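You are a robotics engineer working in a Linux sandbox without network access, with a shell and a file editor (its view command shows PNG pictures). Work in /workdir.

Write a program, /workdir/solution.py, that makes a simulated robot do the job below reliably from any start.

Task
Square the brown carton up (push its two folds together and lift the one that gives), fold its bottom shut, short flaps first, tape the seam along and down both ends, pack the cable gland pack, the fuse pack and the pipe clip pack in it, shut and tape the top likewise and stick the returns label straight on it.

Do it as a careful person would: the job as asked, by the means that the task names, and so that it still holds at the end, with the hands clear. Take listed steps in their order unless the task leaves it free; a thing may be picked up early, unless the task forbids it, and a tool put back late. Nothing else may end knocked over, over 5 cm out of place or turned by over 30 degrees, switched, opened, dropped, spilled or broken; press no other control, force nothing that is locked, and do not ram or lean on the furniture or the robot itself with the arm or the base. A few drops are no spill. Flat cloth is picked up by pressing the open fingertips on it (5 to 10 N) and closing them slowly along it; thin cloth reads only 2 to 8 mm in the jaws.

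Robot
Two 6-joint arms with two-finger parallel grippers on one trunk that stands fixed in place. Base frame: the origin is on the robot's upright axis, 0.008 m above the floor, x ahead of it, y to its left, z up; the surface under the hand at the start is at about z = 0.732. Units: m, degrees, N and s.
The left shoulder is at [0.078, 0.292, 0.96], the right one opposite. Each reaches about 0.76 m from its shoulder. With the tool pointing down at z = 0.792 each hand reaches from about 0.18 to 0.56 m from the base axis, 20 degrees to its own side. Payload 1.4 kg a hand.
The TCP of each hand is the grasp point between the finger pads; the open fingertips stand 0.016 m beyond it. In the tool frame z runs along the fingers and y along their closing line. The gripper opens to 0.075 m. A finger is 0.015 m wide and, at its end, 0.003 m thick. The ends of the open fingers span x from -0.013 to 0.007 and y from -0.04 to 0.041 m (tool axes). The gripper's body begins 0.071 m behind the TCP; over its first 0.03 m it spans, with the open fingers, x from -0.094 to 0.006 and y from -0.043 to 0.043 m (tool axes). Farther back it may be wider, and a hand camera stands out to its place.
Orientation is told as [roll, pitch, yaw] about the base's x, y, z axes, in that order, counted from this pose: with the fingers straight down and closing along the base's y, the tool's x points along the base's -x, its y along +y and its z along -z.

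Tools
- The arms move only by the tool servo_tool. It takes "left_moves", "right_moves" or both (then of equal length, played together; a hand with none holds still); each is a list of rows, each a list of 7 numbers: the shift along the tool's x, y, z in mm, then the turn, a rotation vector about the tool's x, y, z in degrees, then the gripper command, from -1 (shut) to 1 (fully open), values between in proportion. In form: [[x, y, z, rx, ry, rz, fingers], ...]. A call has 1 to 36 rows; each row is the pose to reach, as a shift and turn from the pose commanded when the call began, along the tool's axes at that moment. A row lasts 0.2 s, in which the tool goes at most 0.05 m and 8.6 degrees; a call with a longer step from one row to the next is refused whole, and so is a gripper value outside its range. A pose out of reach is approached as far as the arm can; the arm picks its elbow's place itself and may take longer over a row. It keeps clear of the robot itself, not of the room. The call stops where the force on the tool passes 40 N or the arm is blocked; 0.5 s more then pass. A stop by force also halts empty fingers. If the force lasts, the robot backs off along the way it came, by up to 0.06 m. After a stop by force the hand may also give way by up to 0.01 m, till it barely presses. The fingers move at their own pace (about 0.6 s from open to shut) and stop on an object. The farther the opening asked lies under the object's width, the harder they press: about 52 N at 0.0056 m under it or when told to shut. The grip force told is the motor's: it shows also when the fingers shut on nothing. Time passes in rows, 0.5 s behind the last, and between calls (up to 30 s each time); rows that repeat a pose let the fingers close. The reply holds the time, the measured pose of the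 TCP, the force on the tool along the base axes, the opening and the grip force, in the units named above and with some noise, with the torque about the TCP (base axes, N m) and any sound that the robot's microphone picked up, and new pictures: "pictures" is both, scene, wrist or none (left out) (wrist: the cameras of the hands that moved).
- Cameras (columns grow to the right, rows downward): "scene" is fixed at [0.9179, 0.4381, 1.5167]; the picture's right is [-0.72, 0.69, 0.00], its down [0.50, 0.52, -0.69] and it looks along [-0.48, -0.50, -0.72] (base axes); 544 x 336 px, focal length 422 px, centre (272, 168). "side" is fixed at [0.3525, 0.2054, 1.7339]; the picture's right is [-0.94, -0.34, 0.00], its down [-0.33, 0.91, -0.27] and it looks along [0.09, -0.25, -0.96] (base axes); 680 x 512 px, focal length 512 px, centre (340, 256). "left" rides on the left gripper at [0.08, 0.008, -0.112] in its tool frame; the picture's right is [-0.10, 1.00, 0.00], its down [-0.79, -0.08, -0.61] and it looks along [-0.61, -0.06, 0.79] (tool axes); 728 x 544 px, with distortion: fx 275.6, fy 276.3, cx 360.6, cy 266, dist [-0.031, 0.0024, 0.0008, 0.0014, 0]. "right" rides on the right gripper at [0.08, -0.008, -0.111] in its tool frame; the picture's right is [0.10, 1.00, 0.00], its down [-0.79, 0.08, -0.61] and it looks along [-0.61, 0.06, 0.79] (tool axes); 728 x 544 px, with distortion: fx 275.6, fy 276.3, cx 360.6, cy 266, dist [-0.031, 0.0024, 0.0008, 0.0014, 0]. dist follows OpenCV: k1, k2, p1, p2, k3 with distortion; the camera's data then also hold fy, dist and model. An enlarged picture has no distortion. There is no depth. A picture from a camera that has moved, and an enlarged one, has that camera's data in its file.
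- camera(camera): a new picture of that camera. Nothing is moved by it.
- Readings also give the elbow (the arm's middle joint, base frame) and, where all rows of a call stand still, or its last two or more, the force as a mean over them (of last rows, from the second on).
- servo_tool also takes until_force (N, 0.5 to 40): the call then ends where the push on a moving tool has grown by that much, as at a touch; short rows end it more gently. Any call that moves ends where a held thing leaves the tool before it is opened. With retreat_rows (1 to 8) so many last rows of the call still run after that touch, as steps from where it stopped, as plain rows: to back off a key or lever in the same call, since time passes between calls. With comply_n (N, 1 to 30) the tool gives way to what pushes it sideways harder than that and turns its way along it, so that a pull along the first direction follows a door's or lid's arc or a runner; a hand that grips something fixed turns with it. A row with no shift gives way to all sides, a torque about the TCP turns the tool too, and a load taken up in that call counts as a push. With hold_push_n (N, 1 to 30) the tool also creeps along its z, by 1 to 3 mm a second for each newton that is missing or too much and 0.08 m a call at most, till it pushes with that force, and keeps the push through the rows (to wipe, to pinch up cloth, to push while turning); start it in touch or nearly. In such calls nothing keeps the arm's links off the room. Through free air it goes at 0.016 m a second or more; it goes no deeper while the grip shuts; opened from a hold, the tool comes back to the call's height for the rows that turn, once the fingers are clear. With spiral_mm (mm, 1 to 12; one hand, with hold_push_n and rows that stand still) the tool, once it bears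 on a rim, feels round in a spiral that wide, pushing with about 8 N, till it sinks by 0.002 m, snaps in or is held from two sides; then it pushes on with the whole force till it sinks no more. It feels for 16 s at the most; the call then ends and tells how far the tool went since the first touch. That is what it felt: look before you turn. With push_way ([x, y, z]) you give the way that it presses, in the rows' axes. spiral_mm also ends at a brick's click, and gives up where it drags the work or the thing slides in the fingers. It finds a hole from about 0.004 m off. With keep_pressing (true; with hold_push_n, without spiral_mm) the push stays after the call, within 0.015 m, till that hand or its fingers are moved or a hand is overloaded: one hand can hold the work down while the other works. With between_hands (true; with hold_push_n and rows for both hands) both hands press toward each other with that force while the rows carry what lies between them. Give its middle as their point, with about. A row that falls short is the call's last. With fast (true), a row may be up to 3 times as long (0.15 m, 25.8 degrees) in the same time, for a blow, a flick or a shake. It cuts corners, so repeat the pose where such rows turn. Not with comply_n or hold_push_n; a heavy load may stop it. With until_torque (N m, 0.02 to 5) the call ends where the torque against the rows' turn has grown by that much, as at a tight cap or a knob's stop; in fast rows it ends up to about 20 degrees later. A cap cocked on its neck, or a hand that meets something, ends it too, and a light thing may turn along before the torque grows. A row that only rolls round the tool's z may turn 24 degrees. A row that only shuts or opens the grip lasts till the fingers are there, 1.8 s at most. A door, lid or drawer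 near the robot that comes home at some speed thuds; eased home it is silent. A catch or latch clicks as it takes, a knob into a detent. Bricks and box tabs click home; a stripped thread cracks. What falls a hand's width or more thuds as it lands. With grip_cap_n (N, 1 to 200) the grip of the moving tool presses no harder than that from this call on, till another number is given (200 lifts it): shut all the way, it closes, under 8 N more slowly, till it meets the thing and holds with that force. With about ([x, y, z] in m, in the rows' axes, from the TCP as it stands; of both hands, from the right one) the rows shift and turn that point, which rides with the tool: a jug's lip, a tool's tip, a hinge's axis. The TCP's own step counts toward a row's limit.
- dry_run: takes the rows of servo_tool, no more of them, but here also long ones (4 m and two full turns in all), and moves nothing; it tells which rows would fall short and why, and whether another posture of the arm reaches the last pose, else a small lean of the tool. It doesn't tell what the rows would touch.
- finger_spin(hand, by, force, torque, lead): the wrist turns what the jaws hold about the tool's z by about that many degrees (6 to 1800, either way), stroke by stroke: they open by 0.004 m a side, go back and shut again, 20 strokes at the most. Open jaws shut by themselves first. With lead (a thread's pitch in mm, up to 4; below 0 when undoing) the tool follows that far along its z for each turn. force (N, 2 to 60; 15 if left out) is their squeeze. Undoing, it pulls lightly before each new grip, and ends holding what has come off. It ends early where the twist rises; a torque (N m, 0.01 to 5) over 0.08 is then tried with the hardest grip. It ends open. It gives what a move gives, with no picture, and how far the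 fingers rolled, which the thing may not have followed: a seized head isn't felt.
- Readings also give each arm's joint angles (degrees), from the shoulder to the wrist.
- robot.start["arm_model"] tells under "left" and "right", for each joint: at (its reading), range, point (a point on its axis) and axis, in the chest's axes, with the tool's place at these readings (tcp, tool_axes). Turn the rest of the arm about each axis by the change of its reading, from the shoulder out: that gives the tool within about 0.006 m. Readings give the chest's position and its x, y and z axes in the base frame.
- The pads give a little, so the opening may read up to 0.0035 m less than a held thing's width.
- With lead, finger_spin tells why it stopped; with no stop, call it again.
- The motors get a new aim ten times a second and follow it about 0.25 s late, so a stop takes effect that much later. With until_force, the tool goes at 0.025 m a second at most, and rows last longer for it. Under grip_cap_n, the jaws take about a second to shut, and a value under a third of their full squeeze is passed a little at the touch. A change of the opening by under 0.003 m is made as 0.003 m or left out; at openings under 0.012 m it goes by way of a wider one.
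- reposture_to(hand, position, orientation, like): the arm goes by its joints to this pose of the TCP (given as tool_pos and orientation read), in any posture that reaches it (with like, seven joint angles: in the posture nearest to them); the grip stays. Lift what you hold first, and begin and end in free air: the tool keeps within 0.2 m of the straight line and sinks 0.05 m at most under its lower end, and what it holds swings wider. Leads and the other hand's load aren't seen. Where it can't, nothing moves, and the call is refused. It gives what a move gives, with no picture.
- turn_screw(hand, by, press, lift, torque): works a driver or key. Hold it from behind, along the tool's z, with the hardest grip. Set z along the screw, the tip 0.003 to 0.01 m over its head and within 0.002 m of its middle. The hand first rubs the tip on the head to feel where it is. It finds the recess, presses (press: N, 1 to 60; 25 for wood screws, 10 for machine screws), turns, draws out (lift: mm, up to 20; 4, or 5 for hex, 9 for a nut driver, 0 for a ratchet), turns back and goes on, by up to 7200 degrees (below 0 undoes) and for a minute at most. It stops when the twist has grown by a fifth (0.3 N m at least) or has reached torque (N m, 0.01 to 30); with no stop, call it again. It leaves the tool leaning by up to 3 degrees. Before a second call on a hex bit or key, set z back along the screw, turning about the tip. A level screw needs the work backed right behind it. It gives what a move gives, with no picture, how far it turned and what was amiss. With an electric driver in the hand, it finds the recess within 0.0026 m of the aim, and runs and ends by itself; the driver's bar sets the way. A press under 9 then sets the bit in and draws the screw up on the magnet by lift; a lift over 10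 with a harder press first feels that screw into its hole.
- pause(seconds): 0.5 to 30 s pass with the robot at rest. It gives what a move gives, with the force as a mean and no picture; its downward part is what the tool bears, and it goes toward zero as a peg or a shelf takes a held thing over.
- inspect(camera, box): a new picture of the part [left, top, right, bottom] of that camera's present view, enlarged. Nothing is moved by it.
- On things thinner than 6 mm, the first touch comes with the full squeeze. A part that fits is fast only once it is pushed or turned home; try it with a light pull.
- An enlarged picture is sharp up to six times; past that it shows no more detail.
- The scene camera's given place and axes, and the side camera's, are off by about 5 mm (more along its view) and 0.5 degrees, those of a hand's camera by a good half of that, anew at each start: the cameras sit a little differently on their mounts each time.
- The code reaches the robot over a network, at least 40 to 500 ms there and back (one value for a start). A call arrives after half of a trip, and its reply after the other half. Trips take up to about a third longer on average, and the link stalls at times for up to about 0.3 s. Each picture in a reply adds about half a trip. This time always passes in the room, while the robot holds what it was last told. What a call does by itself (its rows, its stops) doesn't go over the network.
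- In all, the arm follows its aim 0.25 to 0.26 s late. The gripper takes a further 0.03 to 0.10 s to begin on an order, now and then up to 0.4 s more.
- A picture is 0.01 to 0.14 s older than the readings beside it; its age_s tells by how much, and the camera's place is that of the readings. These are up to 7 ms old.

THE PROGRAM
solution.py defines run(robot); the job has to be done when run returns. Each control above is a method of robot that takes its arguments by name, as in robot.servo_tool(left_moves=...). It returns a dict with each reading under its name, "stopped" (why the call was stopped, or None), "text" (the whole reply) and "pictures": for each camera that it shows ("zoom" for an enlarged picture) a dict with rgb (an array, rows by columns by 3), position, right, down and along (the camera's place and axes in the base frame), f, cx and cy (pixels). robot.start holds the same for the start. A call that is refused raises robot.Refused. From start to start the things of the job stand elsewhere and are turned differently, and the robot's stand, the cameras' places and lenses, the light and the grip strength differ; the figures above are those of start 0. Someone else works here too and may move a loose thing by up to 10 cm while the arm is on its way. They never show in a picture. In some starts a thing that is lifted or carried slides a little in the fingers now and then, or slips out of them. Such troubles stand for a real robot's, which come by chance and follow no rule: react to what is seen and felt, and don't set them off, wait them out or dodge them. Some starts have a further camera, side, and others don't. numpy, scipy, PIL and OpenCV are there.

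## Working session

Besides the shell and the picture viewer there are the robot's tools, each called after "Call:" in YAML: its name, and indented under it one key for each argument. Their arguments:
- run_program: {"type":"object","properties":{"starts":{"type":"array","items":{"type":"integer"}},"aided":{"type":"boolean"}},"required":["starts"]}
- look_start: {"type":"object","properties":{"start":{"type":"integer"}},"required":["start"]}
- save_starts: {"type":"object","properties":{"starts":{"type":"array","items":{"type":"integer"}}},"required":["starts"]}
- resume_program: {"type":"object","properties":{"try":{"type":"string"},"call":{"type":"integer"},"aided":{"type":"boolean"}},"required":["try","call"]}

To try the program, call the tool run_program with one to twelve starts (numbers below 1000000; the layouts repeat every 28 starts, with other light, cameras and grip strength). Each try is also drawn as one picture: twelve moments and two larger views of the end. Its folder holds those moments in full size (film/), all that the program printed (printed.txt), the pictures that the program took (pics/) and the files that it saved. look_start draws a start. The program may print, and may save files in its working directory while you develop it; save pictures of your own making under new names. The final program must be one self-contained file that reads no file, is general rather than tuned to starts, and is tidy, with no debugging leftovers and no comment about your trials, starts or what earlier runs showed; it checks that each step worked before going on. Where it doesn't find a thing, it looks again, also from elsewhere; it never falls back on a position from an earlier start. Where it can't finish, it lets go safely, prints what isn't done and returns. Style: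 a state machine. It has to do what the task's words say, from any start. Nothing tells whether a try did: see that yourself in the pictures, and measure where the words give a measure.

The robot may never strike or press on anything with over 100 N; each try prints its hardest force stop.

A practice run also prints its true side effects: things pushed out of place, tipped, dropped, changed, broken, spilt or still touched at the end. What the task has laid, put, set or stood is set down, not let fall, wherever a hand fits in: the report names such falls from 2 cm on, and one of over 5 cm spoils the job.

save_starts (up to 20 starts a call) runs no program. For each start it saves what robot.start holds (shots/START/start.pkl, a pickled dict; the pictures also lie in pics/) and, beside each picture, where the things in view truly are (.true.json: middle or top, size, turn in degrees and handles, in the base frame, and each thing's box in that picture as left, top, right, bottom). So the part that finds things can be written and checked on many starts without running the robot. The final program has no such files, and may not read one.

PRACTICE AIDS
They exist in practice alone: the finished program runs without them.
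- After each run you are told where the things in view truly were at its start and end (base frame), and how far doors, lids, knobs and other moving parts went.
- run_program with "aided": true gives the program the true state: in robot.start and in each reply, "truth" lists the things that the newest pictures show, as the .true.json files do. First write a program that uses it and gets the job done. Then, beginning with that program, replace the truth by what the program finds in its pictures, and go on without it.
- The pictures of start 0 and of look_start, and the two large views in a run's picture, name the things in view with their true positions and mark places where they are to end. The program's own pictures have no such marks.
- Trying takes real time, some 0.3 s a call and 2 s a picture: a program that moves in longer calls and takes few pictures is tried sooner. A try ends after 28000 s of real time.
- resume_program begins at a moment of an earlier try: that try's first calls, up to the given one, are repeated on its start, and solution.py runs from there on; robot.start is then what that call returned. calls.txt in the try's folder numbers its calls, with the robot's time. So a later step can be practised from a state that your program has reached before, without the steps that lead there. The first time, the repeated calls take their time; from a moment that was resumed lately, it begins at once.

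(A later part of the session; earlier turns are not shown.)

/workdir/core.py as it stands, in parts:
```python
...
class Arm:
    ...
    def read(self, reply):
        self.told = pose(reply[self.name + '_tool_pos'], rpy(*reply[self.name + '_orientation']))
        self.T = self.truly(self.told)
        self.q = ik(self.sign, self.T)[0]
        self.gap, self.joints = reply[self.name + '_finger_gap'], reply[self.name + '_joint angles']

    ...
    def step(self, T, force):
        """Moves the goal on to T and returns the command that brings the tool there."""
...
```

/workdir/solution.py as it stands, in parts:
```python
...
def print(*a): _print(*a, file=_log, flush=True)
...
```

```bash
cd /workdir && sed -n 200,484p core.py
```

```text
TRUNK = [Block(pose((0.0, 0, 0.78)), (0.33, 0.86, 0.18)), Block(pose((-0.03, 0, 1.3)), (0.08, 0.08, 1.0)),
         Block(pose((0.06, 0.3, 0.9)), (0.13, 0.13, 0.2)), Block(pose((0.06, -0.3, 0.9)), (0.13, 0.13, 0.2))]


class Way:
    """A waypoint: where the tool is to be, the force it is to exert there and its opening."""

    def __init__(self, T, force=(0, 0, 0), gap=None):
        self.T, self.force, self.gap = T, np.asarray(force, float), gap


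class Arm:
    """One soft arm. Its joints and its foot lie a little off what is told of them, and commands lead
    the wanted pose by what load and friction take away."""

    def __init__(self, name, reply):
        self.name, self.sign = name, 1 if name == 'left' else -1
        self.offset, self.shift = np.zeros(6), np.zeros(3)
        self.read(reply)
        self.order, self.adrift = self.gap, False
        self.carry()
        self.halted()

    def read(self, reply):
        self.told = pose(reply[self.name + '_tool_pos'], rpy(*reply[self.name + '_orientation']))
        self.T = self.truly(self.told)
        self.q = ik(self.sign, self.T)[0]
        self.gap, self.joints = reply[self.name + '_finger_gap'], reply[self.name + '_joint angles']

    def truly(self, told):
        return shifted(fk(self.sign, ik(self.sign, told)[0] + self.offset)[0], self.shift)

    def as_told(self, T):
        return fk(self.sign, ik(self.sign, shifted(T, -self.shift))[0] - self.offset)[0]

    def calibrate(self, offset, shift):
        goal, self.offset, self.shift = self.as_told(self.goal), offset, shift
        self.T, self.goal = self.truly(self.told), self.truly(goal)
        self.q = ik(self.sign, self.T)[0]

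    def leeway(self, T):
        """How far poses are inside the arm's limits, in degrees or millimetres of reach."""
        q, slack = ik(self.sign, pose(-self.shift) @ T)
        return np.minimum(np.minimum(q - self.offset - JOINT_LOW, JOINT_HIGH + self.offset - q).min(-1), slack * 1000 - 3)

    def halted(self):
        self.command, self.goal = self.told, self.T
        self.force, self.lead, self.trim = np.zeros(3), np.zeros(6), np.zeros(6)

    def carry(self, weight=0.0, middle=TIP, contact=TIP, balls=()):
        """Tells the arm what it holds: its weight, middle, working point and shape, in tool axes."""
        self.weight, self.middle, self.contact, self.load = weight, middle, contact, np.reshape(balls, (-1, 4))

    def balls(self, q, gap=None):
        """The balls that enclose the arm and its load at these joint angles."""
        finger = FINGER_BALLS + [0, (self.gap if gap is None else gap) / 2, 0, 0]
        local = np.vstack([finger, finger * [1, -1, 1, 1], HAND_BALLS, self.load])
        T, joints, axes = fk(self.sign, q)
        hand = np.swapaxes(T[..., :3, :3] @ local[:, :3].T, -1, -2) + T[..., None, :3, 3]
        elbow, cuff, wrist = joints[..., 2, :], joints[..., 3, :], joints[..., 4, :]
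        crook = elbow + 0.24 * cross(cuff - elbow, axes[..., 2, :])
        links = [wrist + d * self.sign * axes[..., 4, :] for d in (0.035, 0.065)]
        links += [cuff + t * (crook - cuff) for t in np.linspace(0, 1, 6)] + [elbow]
        middles = np.concatenate([hand, np.stack(links, -2)], -2)
        radii = np.concatenate([local[:, 3], [0.046, 0.046, 0.046, 0.048, 0.052, 0.06, 0.068, 0.068, 0.06]])
        return np.concatenate([middles, np.broadcast_to(radii[:, None], middles.shape[:-1] + (1,))], -1)

    def clearance(self, q, obstacles, gap=None):
        balls = self.balls(q, gap)
        return np.min([(o.distance(balls[..., :3]) - balls[..., 3]).min(-1) for o in obstacles], 0)

    def route(self, T, obstacles, other, gap, margin=0.025):
        """Poses that lead the arm to T past the obstacles and the other arm when joined in joint space, or None.
        The robot itself judges its arms as they are commanded."""
        obstacles, judged = obstacles + [Balls(other.balls(other.q))], TRUNK + [Balls(other.balls(ik(other.sign, other.command)[0]))]

        def clearance(q):
            return np.minimum(self.clearance(q, obstacles, gap), self.clearance(q - self.offset, judged, gap))

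        ends = np.array([ik(self.sign, self.goal)[0], ik(self.sign, T)[0]])
        room = np.minimum(clearance(ends) - 0.003, margin)

        def free(a, b):
            q = np.linspace(a, b, int(np.abs(b - a).max() / 2.5) + 2)
            need = np.minimum((room + 0.0006 * np.abs(q[:, None] - ends).max(-1)).min(1), margin)
            return (clearance(q) >= need).all()

        if free(*ends):
            return [T]
        rng = np.random.default_rng(0)
        trees, weight = ([[ends[0]]], [[ends[1]]]), np.array([1, 1, 0.8, 0.5, 0.4, 0.2])
        for i in range(1500):
            spread = (8 + i / 15) / np.sqrt(weight)
            q = np.clip(rng.normal(ends[0] + rng.random() * (ends[1] - ends[0]), spread), JOINT_LOW + 8, JOINT_HIGH - 8)
            if q[2] < 25 or np.abs(ik(self.sign, fk(self.sign, q)[0])[0] - q).max() > 1 or not free(q, q):
                continue
            joined = []
            for tree in trees:
                near = sorted(tree, key=lambda path: np.linalg.norm((path[-1] - q) * weight))[:3]
                path = next((path for path in near if free(path[-1], q)), None)
                if path is not None:
                    tree.append(path + [q])
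                    joined.append(path)
            if len(joined) == 2:
                path, at, poses = joined[0] + [q] + joined[1][::-1], 0, []
                while at < len(path) - 1:
                    at = next(k for k in range(len(path) - 1, at, -1) if k == at + 1 or free(path[at], path[k]))
                    poses.append(fk(self.sign, path[at])[0])
                return poses
        return None

    def levers(self, q, point):
        """Motion of a point of the tool per radian of each joint."""
        T, points, axes = fk(self.sign, q)
        return cross(axes, (T[..., :3, :] @ [*point, 1])[..., None, :] - points)

    def pressing(self, poses, force):
        """Where the tool is commanded to when its fingertips exert a force in these poses."""
        q = ik(self.sign, poses)[0]
        return fk(self.sign, q + np.degrees(self.levers(q, TIP) @ force / STIFFNESS))[0]

    def step(self, T, force):
        """Moves the goal on to T and returns the command that brings the tool there."""
        q = ik(self.sign, T)[0]
        change = q - ik(self.sign, self.goal)[0]
        self.lead = np.clip(self.lead + change / 0.4, -1, 1)
        self.trim = self.trim * np.exp(-np.abs(change).max() / 25)
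        self.goal, self.force = T, force
        torque = self.levers(q, self.contact) @ force + self.levers(q, self.middle) @ (self.weight * Z)
        return self.limited(self.as_told(fk(self.sign, q + np.degrees(torque / STIFFNESS) + self.lead * DEAD_BAND + self.trim)[0]))

    def limited(self, command):
        return fk(self.sign, np.clip(ik(self.sign, command, LEAST_BEND)[0], JOINT_LOW - 2, JOINT_HIGH + 2))[0]

    def error(self):
        """Where the contact point is, less where it is meant to be."""
        return app(self.T, self.contact) - app(self.goal, self.contact)

    def correct(self, blocked=()):
        """Works the remaining error into the next command, except along blocked directions."""
        goal = shifted(self.goal, sum((d * (d @ self.error()) for d in blocked), np.zeros(3)))
        miss = ik(self.sign, goal)[0] - self.q
        off = np.abs(miss) > 0.12
        self.trim = np.clip(self.trim + 0.8 * miss * off, -MOST_TRIM, MOST_TRIM)
        self.lead = np.where(off & (miss * self.lead < 0), 0.5 * np.sign(miss), self.lead)

    def resistance(self, direction):
        """The force that the contact point meets along a direction, reckoned from how far it lags."""
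        levers = self.levers(self.q, self.contact)
        give = levers.T / STIFFNESS @ levers @ direction
        return self.force @ direction - give @ self.error() / (give @ give)

    def push(self):
        """The force that the contact point exerts, reckoned from how far the joints are bent."""
        torque = STIFFNESS * np.radians(ik(self.sign, self.command)[0] - ik(self.sign, self.told)[0])
        torque -= self.levers(self.q, self.middle) @ (self.weight * Z)
        trust = 1 / (STIFFNESS * (DEAD_BAND + 0.1))
        return np.linalg.lstsq(self.levers(self.q, self.contact) * trust[:, None], torque * trust, rcond=None)[0]


class Body:
    """Both arms."""

    def __init__(self, robot):
        self.robot, self.heard, self.trail = robot, '', []
        self.left, self.right = self.arms = Arm('left', robot.start), Arm('right', robot.start)

    def take(self, reply):
        for arm in self.arms:
            arm.read(reply)
        self.heard += ' '.join(re.findall('heard: (.*)', reply['text']))
        return reply

    def move(self, left=None, right=None, speed=0.2, rest=0, by_joints=False, **options):
        """Leads the arms through waypoints together."""
        ways = {}
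        for arm, way in ((self.left, left), (self.right, right)):
            if way is not None:
                ways[arm] = [w if isinstance(w, Way) else Way(w) for w in (way if isinstance(way, list) else [way])]
        rows = []
        for i in range(max(map(len, ways.values()))):
            legs = {arm: (Way(arm.goal, arm.force, arm.order), way[min(i, len(way) - 1)]) for arm, way in ways.items()}
            count = max(self.rows_for(arm, a.T, b.T, speed, by_joints) for arm, (a, b) in legs.items())
            self.trail.append({arm: None if by_joints else Way(arm.goal, gap=arm.order) for arm in ways})
            for t in np.arange(1, count + 1) / count:
                rows.append({})
                for arm, (a, b) in legs.items():
                    if by_joints:
                        T = fk(arm.sign, (1 - t) * ik(arm.sign, a.T)[0] + t * ik(arm.sign, b.T)[0])[0]
                    else:
                        T = blend(a.T, b.T, t)
                    arm.order = a.gap if b.gap is None else b.gap if by_joints else (1 - t) * a.gap + t * b.gap
                    rows[-1][arm] = arm.step(T, (1 - t) * a.force + t * b.force), arm.order
        self.play(rows + rows[-1:] * rest, options)

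    @staticmethod
    def rows_for(arm, A, B, speed, by_joints):
        length, angle = apart(A, B)
        if by_joints:
            angle = max(angle, np.abs(ik(arm.sign, A)[0] - ik(arm.sign, B)[0]).max())
        return max(1, int(np.ceil(max(length / (0.2 * speed), angle / min(8.3, 3 + 25 * speed)))))

    def play(self, rows, options):
        """Sends rows of commands. A stop makes both arms slack, so one that only holds still is told its command
        again. Something that slides out of a hand which carries nothing is no reason to stop."""
        moving, through, self.heard, patience = list(rows[0]), True, '', len(rows) + 2
        while rows:
            batch, last = [], {arm: arm.command for arm in rows[0]}
            for row in rows:
                parts = max(self.rows_for(arm, last[arm], T, 0.24, False) for arm, (T, _) in row.items())
                batch += [{arm: (blend(last[arm], T, (k + 1) / parts), gap) for arm, (T, gap) in row.items()}
                          for k in range(parts)]
                last = {arm: T for arm, (T, _) in row.items()}
            moves = {}
            for arm in last:
                steps = [(inv(arm.command) @ row[arm][0], row[arm][1]) for row in batch[:36]]
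                moves[arm.name + '_moves'] = [
                    [*(1000 * D[:3, 3]).tolist(), *rotvec(D[:3, :3]).tolist(), min(1.0, float(2 * gap / OPEN - 1))]
                    for D, gap in steps]
                arm.command = batch[:36][-1][arm][0]
            resting = {arm: arm.told for arm in self.arms if arm not in last}
            reply = self.take(self.robot.servo_tool(**moves, **options))
            stop, rows = reply['stopped'], batch[36:]
            if stop:
                still = {arm: (arm.command, arm.order) for arm in self.arms if arm not in moving and through and patience}
                for arm in self.arms:
                    arm.command, arm.adrift = resting.get(arm, arm.told), True
                through &= 'left the tool' in stop and not any(arm.weight and arm.name + ' hand' in stop for arm in self.arms)
                rows, patience = [still] * bool(still), patience - 1
                if through and patience > 0:
                    rows = [{**still, **row} for row in batch[int(re.search(r'\d+|$', stop).group() or 36):] or batch[-1:]]
            elif 'out of reach' in reply['text']:
                for arm in last:
                    arm.halted()
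                    self.anchor(arm)
                raise Setback('an arm has fallen short')
        if not through:
            for arm in moving:
                arm.halted()
            raise Setback('an arm has been stopped')

    def clear(self, *arms):
        """Notes that these arms are in free air."""
        self.trail.append(dict.fromkeys(arms))

    def go(self, arm, way, **options):
        self.move(**{arm.name: way}, **options)

    def other(self, arm):
        return self.right if arm is self.left else self.left

    def travel(self, arm, T, obstacles, gap=None):
        """Takes an arm to T through free air."""
        poses = arm.route(T, obstacles, self.other(arm), max(arm.gap, gap or 0))
        if poses is None:
            raise Setback('no free way for the %s arm' % arm.name)
        if arm.adrift:
            self.anchor(arm)
        self.go(arm, [Way(P, gap=gap) for P in poses], by_joints=True)

    def settle(self, *arms, within=0.002, blocked=(), tries=3):
        """Corrects the arms until their contact points are where they are meant to be. Returns whether they are."""
        for left in range(tries, -1, -1):
            off = [arm for arm in arms if
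                   np.linalg.norm(arm.error() - sum((d * (d @ arm.error()) for d in blocked), np.zeros(3))) > within]
            if not off or not left:
                return not off
            for arm in off:
                arm.correct(blocked)
            self.move(**{arm.name: Way(arm.goal, arm.force) for arm in off})

    def grip(self, arm, gap, cap=200):
        self.go(arm, Way(arm.goal, arm.force, gap), rest=7, grip_cap_n=cap)
        return arm.gap

    def wait(self, seconds):
        self.take(self.robot.pause(seconds=seconds))

    def anchor(self, arm):
        """Rows count from an arm's last command. When a call has ended early that is in doubt, so it is given one outright."""
        T, arm.adrift = arm.limited(arm.told), True
        angles = Rotation.from_matrix(T[:3, :3] @ DOWN).as_euler('xyz', degrees=True)
        with suppress(self.robot.Refused):
            self.take(self.robot.reposture_to(hand=arm.name, position=T[:3, 3].tolist(), orientation=angles.tolist(), like=list(arm.joints)))
            arm.command, arm.adrift = T, False
```

```bash
cd /workdir && cat step2.py && cat job9.py && cat dev.py
```

```text
# ---------------------------------------------------------------- folding the flaps

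def short_gap(angle):
    return np.interp(angle, [60, 100], [0.05, 0])


def short_poses(B, side, R, angles):
    """A tool pushes a short flap in with the pad of its outer finger."""
    poses = at([app(flap_frame(B, side, a), [0.003, 0, 0.057]) + 0.008 * B[:3, 1] for a in angles], R)
    outer = np.sign(R[..., 1] @ flap_frame(B, side)[:3, 0])[..., None] * R[..., 1]
    poses[..., :3, 3] -= outer[..., None, :] * short_gap(angles)[:, None] / 2
    return poses


def plan_shorts(arms, B, around):
    options, angles = [], (0, 60, 90, 115)
    obstacles = [around + carton_blocks(B, (None, 0, None, 0))] * (len(angles) + 1)
    for arm, side in zip(arms, (2, 0)):
        out = flap_frame(B, side)[:3, 0]
        R, off = leaning(-Z - 0.5 * out, 55)
        keep = (np.abs(R[:, :, 1] @ out) > 0.65) & (R[:, :, 2] @ out < 0.2)
        poses = short_poses(B, side, R[keep], angles)
        options.append(Options(arm, np.concatenate([backed(poses[:, :1], 0.04), poses], 1), obstacles, short_gap((0, *angles)),
                               (2 * off + 3 * (R[:, :, 0] @ out) ** 2)[keep]))
    return together(*options)


Stride = namedtuple('Stride', 'angle gap inward up')
STRIDES = [Stride(15, 0.065, 0.022, 0.10), Stride(15, 0.065, 0.022, 0.03), Stride(15, 0.065, 0.02, 0),
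           Stride(35, 0.035, 0.011, 0), Stride(60, 0.01, 0.007, 0.002)]


def astride(carton, pitch, stride):
    """The jaws lie on both sides of the far long flap's end, the inner fingertip on the short flap."""
    B, lean = carton.B, max(0, carton.upper[1] - 5)
    H = flap_frame(B, 1, max(stride.angle, lean))
    R = aim(cos(pitch) * B[:3, 0] - sin(pitch) * H[:3, 2], x=-H[:3, 2] - B[:3, 0])
    inner = app(B, [-0.078, 0.075 - stride.inward - stride.up * sin(lean), 0.048 + stride.up * cos(lean)])
    return at(inner + stride.gap / 2 * H[:3, 0], R, TIP + 0.007 * X)[0]


def plan_far_flap(arms, carton, around):
    """The left hand folds the far long flap, and both hands keep a short flap down under it."""
    def scene(short, far=0):
        return around + carton_blocks(B, (short, max(far, carton.upper[1]), short, carton.upper[3]))

    B, (R, off) = carton.B, leaning(-Z, 65)
    poses = [[astride(carton, pitch, stride) for stride in STRIDES] for pitch in (14, 18, 22, 26)]
    return together(Options(arms[0], poses, [around] * 5, [stride.gap for stride in STRIDES], 0.3 * np.arange(4)),
                    Options(arms[1], at([app(B, [0.065, -0.02, 0.049 + up]) for up in (0.1, 0.04, 0, 0, 0)], R),
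                            [scene(70), scene(70), scene(92), scene(92, 30), scene(92, 55)], 0, 2 * off))


def on_long_flap(B, side, angle, off=0.002, out=0.056):
    return app(flap_frame(B, side, angle), [off, 0.045 if side == 1 else -0.005, out])


def pushing(B, side, R, angle, off=0.002):
    """A fingertip is on a long flap. The near one is stiff at first, and a tip would slide down it. So there the tool
    begins upright, with the sloping back of its fingers on the flap's edge."""
    edge, upright = ((side == 3) * (1 - ramp(angle, 27, end)) for end in (42, 66))
    return at(on_long_flap(B, side, angle, off, 0.056 + 0.019 * edge), rot(B[:3, 0], -40 * upright) @ R,
              TIP - edge * np.array([0.016, 0, 0.02]))[..., 0, :, :]


def plan_push(arm, carton, side, around, other):
    """The attitude in which a fingertip shuts a long flap."""
    B, angles = carton.B, np.linspace(carton.upper[side], 90, 4)[[0, 0, 1, 2, 3]]
    if side == 3:
        ways = np.array([(pitch, yaw) for pitch in range(34, 55, 4) for yaw in range(-20, 21, 10)])
        R = np.array([B[:3, :3] @ rot(X, 90 - pitch) @ rot(Z, 90 + yaw) @ DOWN for pitch, yaw in ways])
        cost = ((54 - ways[:, 0]) / 12) ** 2 + (ways[:, 1] / 20) ** 2
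    else:
        R, off = gripping(-flap_frame(B, side, 55)[:3, 0], 55)
        cost = 2 * off
    poses = np.stack([pushing(B, side, R, angle, 0.002 if k else 0.025) for k, angle in enumerate(angles)], 1)
    scenes = [around + carton_blocks(B, carton.with_flaps({side: None}))] * 5
    return Options(arm, poses, scenes, 0, cost).best(other.balls(other.q)[None]).poses[-1, :3, :3]


def plan_cover(arm, B, around, other):
    ways = [(pitch, yaw) for pitch in range(50, 63, 2) for yaw in (-10, 0, 10)]
    poses = []
    for pitch, yaw in ways:
        R = rot(Z, yaw) @ aim(cos(pitch) * B[:3, 0] - sin(pitch) * Z, x=-B[:3, 0] - Z)
        poses.append([shifted(covering(B, R, 45).T, 0.05 * Z), covering(B, R, 90).T])
    return Options(arm, poses, [around + carton_blocks(B, SHUT)] * 2, 0.044,
                   np.array([(yaw / 30) ** 2 + ((pitch - 62) / 10) ** 2 for pitch, yaw in ways])).best(other)


def covering(B, R, angle, force=0.0):
    """Two fingertips, one on each long flap."""
    _, y, z = app(flap_frame(pose(), 1, angle), [0.002, 0, 0.055])
    return Way(at(app(B, [-0.068, 0, z]), R, TIP + 0.007 * X)[0], -force * Z, min(OPEN, 2 * y / abs(R[:, 1] @ B[:3, 1])))


def plan_free(arm, B, around, other):
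    """A fingertip presses the left short flap down, since its edge has caught the far flap."""
    R, off = leaning(-Z, 50)
    return Options(arm, at([app(B, [-0.048, -0.025, z]) for z in (0.15, 0.047)], R),
                   [around + carton_blocks(B, (88, 30, None, 0))] * 2, 0, off).best(other.balls(other.q)[None])


# The states in their order. A setback sends the job back to the first one of its line.
STAGES = [('survey', 'measure'), ('arrange', 'square'), ('stand',), ('turn_gun',), ('fold_short_flaps',), ('fold_long_flaps',),
          ('take_gun', 'cover', 'start_tape', 'finish_tape'), ('park_gun',), ('turn_over',), ('turn',), ('take_pack', 'stow_pack'),
          ('return_gun',), ('take_label', 'lay_label', 'press_label', 'check_label')]
TASKS = ['square the carton', 'fold the bottom', 'tape the bottom', 'pack the cable gland pack', 'pack the fuse pack',
         'pack the pipe clip pack', 'fold the top', 'tape the top', 'put the tape gun back', 'stick the label on straight']
MOST_ENTRIES, MOST_SETBACKS = 20, 6


class Job(Labelling):
    """The state machine. Each state is a method that returns the next one."""

    def run(self, state):
        entries, setbacks = Counter(), self.setbacks
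        while state:
            name = state.__name__
            entries[name] += 1
            first = next(stage[0] for stage in STAGES if name in stage)
            if name == first:
                self.body.clear(*self.body.arms)
            try:
                if entries[name] > MOST_ENTRIES:
                    raise Setback('this step is not getting anywhere')
                state = self.enter(state)
            except Exception as setback:
                print('%s: %s' % (name, setback))
                setbacks[name] += 1
                go_on = self.recover() and setbacks[name] < MOST_SETBACKS
                state = go_on and getattr(self, first)
        left = [task for task in TASKS if task not in self.done]
        print('Not done: %s.' % ', '.join(left) if left else 'The job is done.')

    def enter(self, state):
        return state()

    def recover(self):
        """Returns whether the hands could be brought clear."""
        for _ in range(3):
            try:
                self.come_away()
                return True
            except Exception as setback:
                print('recover: %s' % setback)
        return False

    def come_away(self):
        """Both hands stop pressing, put back what they hold and go to rest. What they have lost is looked for."""
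        body, room = self.body, self.room
        if self.work is None:
            return
        if self.carton:
            self.carton.sprung = True
        body.move(*(arm.goal for arm in body.arms))
        held = {getattr(self, thing.holder): thing for thing in [room.gun] + room.packs if thing.held is not None}
        for arm in [arm for arm in held if arm.gap < 0.01]:
            self.feel(arm, held.pop(arm))
        self.retrace()
        for arm, thing in held.items():
            self.put(arm, thing, thing.T)
        for thing in [room.gun] + room.packs:
            if thing.fallen and not (thing in room.packs and self.carton and self.inside(thing)):
                self.set_right(thing)
            thing.fallen = False

    def set_right(self, thing):
        """Finds a thing that has fallen and brings it to lie as it did. The gun may also have rolled out of reach."""
        for _ in range(9):
            self.seek(thing, self.obstacles())
            up = thing.T[2, 2].round()
            if not up:
                plan, arm = plan_topple(self.body.arms, self.room, thing, self.obstacles(thing))
                self.prod(arm, plan)
            elif thing is self.room.gun and not in_reach(self.right, self.room, thing, moving_holds(up), 4 + up):
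                self.draw(self.right, thing, HUB.mean(0) * [1, 1, up > 0], 10)
            elif up < 0:
                self.put(self.right, thing, self.fetch(self.right, thing, lambda: plan_roll(self.right, self.room, self.work)))
            else:
                return
        raise Setback('the %s cannot be set right' % thing.name)

    def retrace(self):
        """The hands go back the way they came since they were last in free air, and grasp nothing. From there the empty ones go to rest."""
        body, busy = self.body, list(self.body.arms)
        trail, body.trail = body.trail, []
        try:
            while busy and trail:
                for arm in [arm for arm in busy if trail[-1].get(arm, 0) is None or arm.clearance(arm.q, self.obstacles()) > 0.015]:
                    if arm.order:
                        arm.carry()
                    if not arm.weight:
                        self.rest(arm, self.obstacles())
                    busy.remove(arm)
                ways = {arm.name: Way(way.T, gap=max(way.gap, arm.order)) for arm, way in trail.pop().items() if arm in busy}
                if ways:
                    body.move(**ways, speed=0.08)
        finally:
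            body.trail = trail
            body.clear(*(arm for arm in body.arms if arm not in busy))


def run(robot):
    job = Job(robot)
    job.run(job.survey)


# ================================================================ development harness (not part of the final program)
import pickle, io, time, traceback
np.set_printoptions(precision=3, suppress=True, linewidth=160)
_G = globals(); _print = print; _log = _pk = None
def print(*a): _print(*a, file=_log, flush=True)
def fmt(v, k=1): return ','.join(f'{x * k:.0f}' for x in v)
def leeway(sign, T):
    q, slack = ik(sign, T); return np.minimum(np.minimum(q - JOINT_LOW, JOINT_HIGH - q).min(-1), slack * 1000)
Load.__new__.__defaults__ = (0,)
class D: n = 0; share = 0; truth = {}; fresh = {}; job = None; o = None; pics = 0; t0 = time.time(); views = []
class Counted:
    def __init__(s, r): s.r = r; s.start = r.start; s.Refused = r.Refused
    def __getattr__(s, name):
        def call(**kw):
            D.n += 1
            return getattr(s.r, name)(**kw)
        return call
class Pk(pickle.Pickler):
    def persistent_id(s, o):
        if isinstance(o, Counted): return 'robot'
        if isinstance(o, type) and _G.get(o.__name__) is o: return o.__name__
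def dumps(o):
    f = io.BytesIO(); Pk(f).dump(o); return f.getvalue()
def loads(b, robot=None):
    u = pickle.Unpickler(io.BytesIO(b)); u.persistent_load = lambda n: robot if n == 'robot' else _G[n]; return u.load()
def _vget(v):
    d = dict(v.__dict__, colours={}); d['rgb'] = cv2.imencode('.jpg', (v.rgb / v.gains).clip(0, 255).round().astype('u1'), [1, 97, 7, 0x111111])[1]; d['hidden'] = cv2.imencode('.png', v.hidden)[1]; return d
def _vset(v, d):
    v.__dict__.update(d); v.rgb = cv2.imdecode(d['rgb'], 1).astype('f4') * v.gains; v.hidden = cv2.imdecode(d['hidden'], 0)
View.__getstate__, View.__setstate__ = _vget, _vset
def patch(cls):
    def deco(f):
        old = getattr(cls, f.__name__); setattr(cls, f.__name__, lambda s, *a, **k: f(old, s, *a, **k)); return _G.get(f.__name__)
    return deco
def record(kind, **k): pickle.dump((kind, D.n, dumps(dict(k, truth=D.truth, fresh=list(D.fresh)))), _pk); _pk.flush()
def carton_text():
    c = D.fresh.get('brown carton')
    d = {''.join(w[0] for w in n.split()[2:]): t['now'] for n, t in D.fresh.items() if 'now' in t}
    w = d.get('lw', d.get('rw', 180 - d.get('bw', 999)))
    return 'wall %.0f ' % w + ' '.join(f'{k}={v:.0f}' for k, v in sorted(d.items()) if k[-1] == 'f' and abs(v) > 1.5) + (' @%s y%.0f t%.0f' % (fmt(np.add(c['centre'], D.fresh.get('brown carton back wall', c)['centre']), 500), c['yaw'], c['tilt']) if c else '')
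def arm_text(a): return f"{a.name[0]} {fmt(app(a.T, a.contact), 1000)} e {fmt(a.error(), 1000)} F {fmt(a.push())} g {a.gap * 1000:.0f}"
def hooks():
    @patch(Body)
    def take(old, s, o):
        D.fresh = {t['name']: t for t in o.get('truth') or []}; D.truth.update(D.fresh); D.o = o
        if o.get('stopped'): print('!STOP', D.n, o['stopped'][:150])
        for k in o:
            if 'out of reach' in k: print('!SHORT', D.n, k[:5], str(o[k])[-90:])
        h = re.findall('heard: (.*)', o.get('text', ''))
        if h and h != ['rip']: print('!SOUND', D.n, h)
        return old(s, o) if 'left_tool_pos' in o else o
    @patch(Body)
    def play(old, s, rows, options):
        for arm in rows[0]:
            T = np.array([r[arm][0] for r in rows]); T = T[leeway(arm.sign, T).argmin()]
            if leeway(arm.sign, T) < 0.01: print('!reach', D.n + 1, arm.name, ik(arm.sign, T)[0].round(0))
        r = old(s, rows, options)
        who = [f for f in traceback.extract_stack() if f.name not in ('play', '<lambda>', 'move', 'go')][-1]
        print(' ', D.n, who.name, ' | '.join(arm_text(a) for a in rows[0]), '#', carton_text(), 'rip' * ('rip' in s.heard))
        record('move', arms=s.arms); return r
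    @patch(Eyes)
    def view(old, s, camera, box=None):
        v = old(s, camera, box); v.n = D.n; record('view', view=v, camera=camera, arms=s.body.arms); return v
    @patch(Carton)
    def find(old, s, views, loose):
        r = old(s, views, loose); print('~', D.n, 'carton', r, len(views), 'share %.2f' % D.share, fmt(s.B[:3, 3], 1000), 'y%.1f c%.0f' % (heading(s.B[:, 0]), s.corner), fmt(s.upper), '#', carton_text()); record('fit', views=[v.n for v in views], pieces=carton_pieces(s.B, s.upper, s.lower, s.corner)); return r
    @patch(Thing)
    def find(old, s, views, *a):
        r = old(s, views, *a)
        if s.T is not None: record('fit', views=[v.n for v in views], pieces=[app(s.T, p) for p in s.pieces])
        if len(views) < 9: t = D.truth.get(s.name.replace('tape', 'blue tape').replace('carton', 'brown carton')); print('~', D.n, s.name, r, len(views), 'share %.2f' % D.share, r and (fmt(s.T[:2, 3], 1000), round(heading(s.T[:, 0]))), t and (fmt(t['centre'], 1000), t['yaw']), *([fmt(s.T[2, :3], 100), t and t['tilt']] if s.fallen else []))
        return r
    @patch(Thing)
    def find_hold(old, s, view, tool, held):
        r = old(s, view, tool, held); views = [view]; t = D.fresh.get(s.name.replace('tape', 'blue tape'))
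        if r is not None: record('fit', views=[v.n for v in views], pieces=[app(tool @ inv(r), p) for p in s.pieces]); d = inv(held) @ r
        print('~', D.n, 'hold', r is not None and (fmt(d[:3, 3], 1000), fmt(rotvec(d[:3, :3])), fmt(app(tool @ inv(r), s.middle), 1000)), t and (fmt(t['centre'], 1000), t['tilt'])); return r
    def fit2(*a, fit=fit):
        r = fit(*a); D.share = r[1]; return r
    _G['fit'] = fit2
    @patch(Job)
    def enter(old, s, state):
        record('state', job=s, state=state.__name__); print('=', D.n, state.__name__, '%.0fs' % (time.time() - D.t0), carton_text())
        if state.__name__ in UNTIL and D.n > (RESUME or {'n': 0})['n']:
            UNTIL.remove(state.__name__)
            if state.__name__ not in UNTIL: return None
        try: return old(s, state)
        except Exception as e:
            print('!SETBACK' if isinstance(e, Setback) else '!CRASH', D.n, e if isinstance(e, Setback) else repr(e), [f.name + ':%d' % f.lineno for f in traceback.extract_tb(e.__traceback__) if f.name not in ('enter', '<lambda>')]); raise
    @patch(Job)
    def come_away(old, s):
        try: return old(s)
        except Exception as e:
            print('!RECOVER' if isinstance(e, Setback) else '!CRASH', D.n, repr(e), [f.name + ':%d' % f.lineno for f in traceback.extract_tb(e.__traceback__) if f.name != '<lambda>']); raise
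def upgrade(room):
    room.packs.sort(key=lambda p: -p.size[2])
    things = lambda r: [r.flat, r.gun, r.label, r.leaflet] + r.packs
    for old, new in zip(things(room), things(Room())): old.__dict__ = {**new.__dict__, **{k: v for k, v in old.__dict__.items() if k in ('T', 'held', 'holder', 'fallen', 'corner')}}; old.__class__ = new.__class__
    return room
def run(robot):
    global _log, _pk
    _log, _pk = open('log.txt', 'w'), open('log.pkl', 'wb'); hooks(); robot = Counted(robot)
    if RESUME:
        e = loads(RESUME['state'], robot); job, state, D.n, D.truth = e['job'], RESUME.get('as') or e['state'], RESUME['n'], e['truth']; upgrade(job.room); job.carton and job.carton.__dict__.setdefault('sprung', False); [a.__dict__.setdefault('adrift', False) for a in job.body.arms]
    else: job, state = Job(robot), 'survey'
    if RESUME and 'arms' in RESUME:
        for a, b in zip(job.body.arms, loads(RESUME['arms'], robot)['arms']): a.__dict__.update(b.__dict__)
    job.__dict__.setdefault('torn', False); job.setbacks = Counter(); job.__dict__.setdefault('done', {'pack the ' + p.name for p in job.__dict__.get('packed', [])}); job.body.__dict__.setdefault('trail', [dict.fromkeys(job.body.arms)]); D.job = job; job.body.take(robot.start)
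    try: job.run(getattr(job, state))
    except Setback: pass
    except Exception: print('!CRASH', traceback.format_exc())
    print('= end', D.n, '%.0fs' % (time.time() - D.t0), carton_text())
```

```bash
cd /workdir && python3 - <<'E'
s=open('core.py').read()
if not s.startswith('"""'):
    s='''"""Squares a carton up, folds and tapes its bottom, packs it, folds and tapes its top and labels it.

The job is a state machine (class Job, at the end). Each state moves, then checks by sight or feel that it has
worked, and raises a Setback if not. Before it come the geometry, the soft arms, the planning of hand poses,
the fitting of shapes to pictures and the plans for each step. Units are metres, degrees and newtons.
"""
'''+s
    open('core.py','w').write(s)
E
python3 mk.py final && python3 -m py_compile solution.py && (python3 -m pyflakes solution.py || echo nopyflakes) ; wc solution.py; grep -n "open(\|pickle\|truth\|print(" solution.py; cp solution.py old/final_145.py; df -h /workdir | tail -1; du -sh runs
```

```text
nopyflakes
  2697  17484 139203 solution.py
2620:                print('%s: %s' % (name, setback))
2625:        print('Not done: %s.' % ', '.join(left) if left else 'The job is done.')
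2637:                print('recover: %s' % setback)
/dev/vda        252G   13G   69G  16% /
11G	runs
python3.13: No module named pyflakes
```

```bash
cd /workdir && python3 - <<'E'
import ast,re,collections
s=open('solution.py').read(); t=ast.parse(s)
words=collections.Counter(re.findall(r'[A-Za-z_]\w*',s))
for n in ast.walk(t):
    if isinstance(n,(ast.FunctionDef,ast.ClassDef)) and words[n.name]<2: print('unused def',n.name)
    if isinstance(n,ast.Name) and isinstance(n.ctx,ast.Store) and words[n.id]<2: print('unused name',n.id,n.lineno)
    if isinstance(n,ast.Attribute) and isinstance(n.ctx,ast.Store) and words[n.attr]<2: print('unused attr',n.attr,n.lineno)
for f in ast.walk(t):
    if isinstance(f,ast.FunctionDef):
        st={n.id for n in ast.walk(f) if isinstance(n,ast.Name) and isinstance(n.ctx,ast.Store)}; ld={n.id for n in ast.walk(f) if isinstance(n,ast.Name) and isinstance(n.ctx,ast.Load)}
        a={x.arg for x in f.args.args}
        for v in (st|a)-ld-{'_','self'}: print('unused local',f.name,v)
print(max(map(len,s.splitlines())), sum(len(l)>140 for l in s.splitlines()))
E
```

```text
unused local agreement views
unused local agreement T
147 8
```

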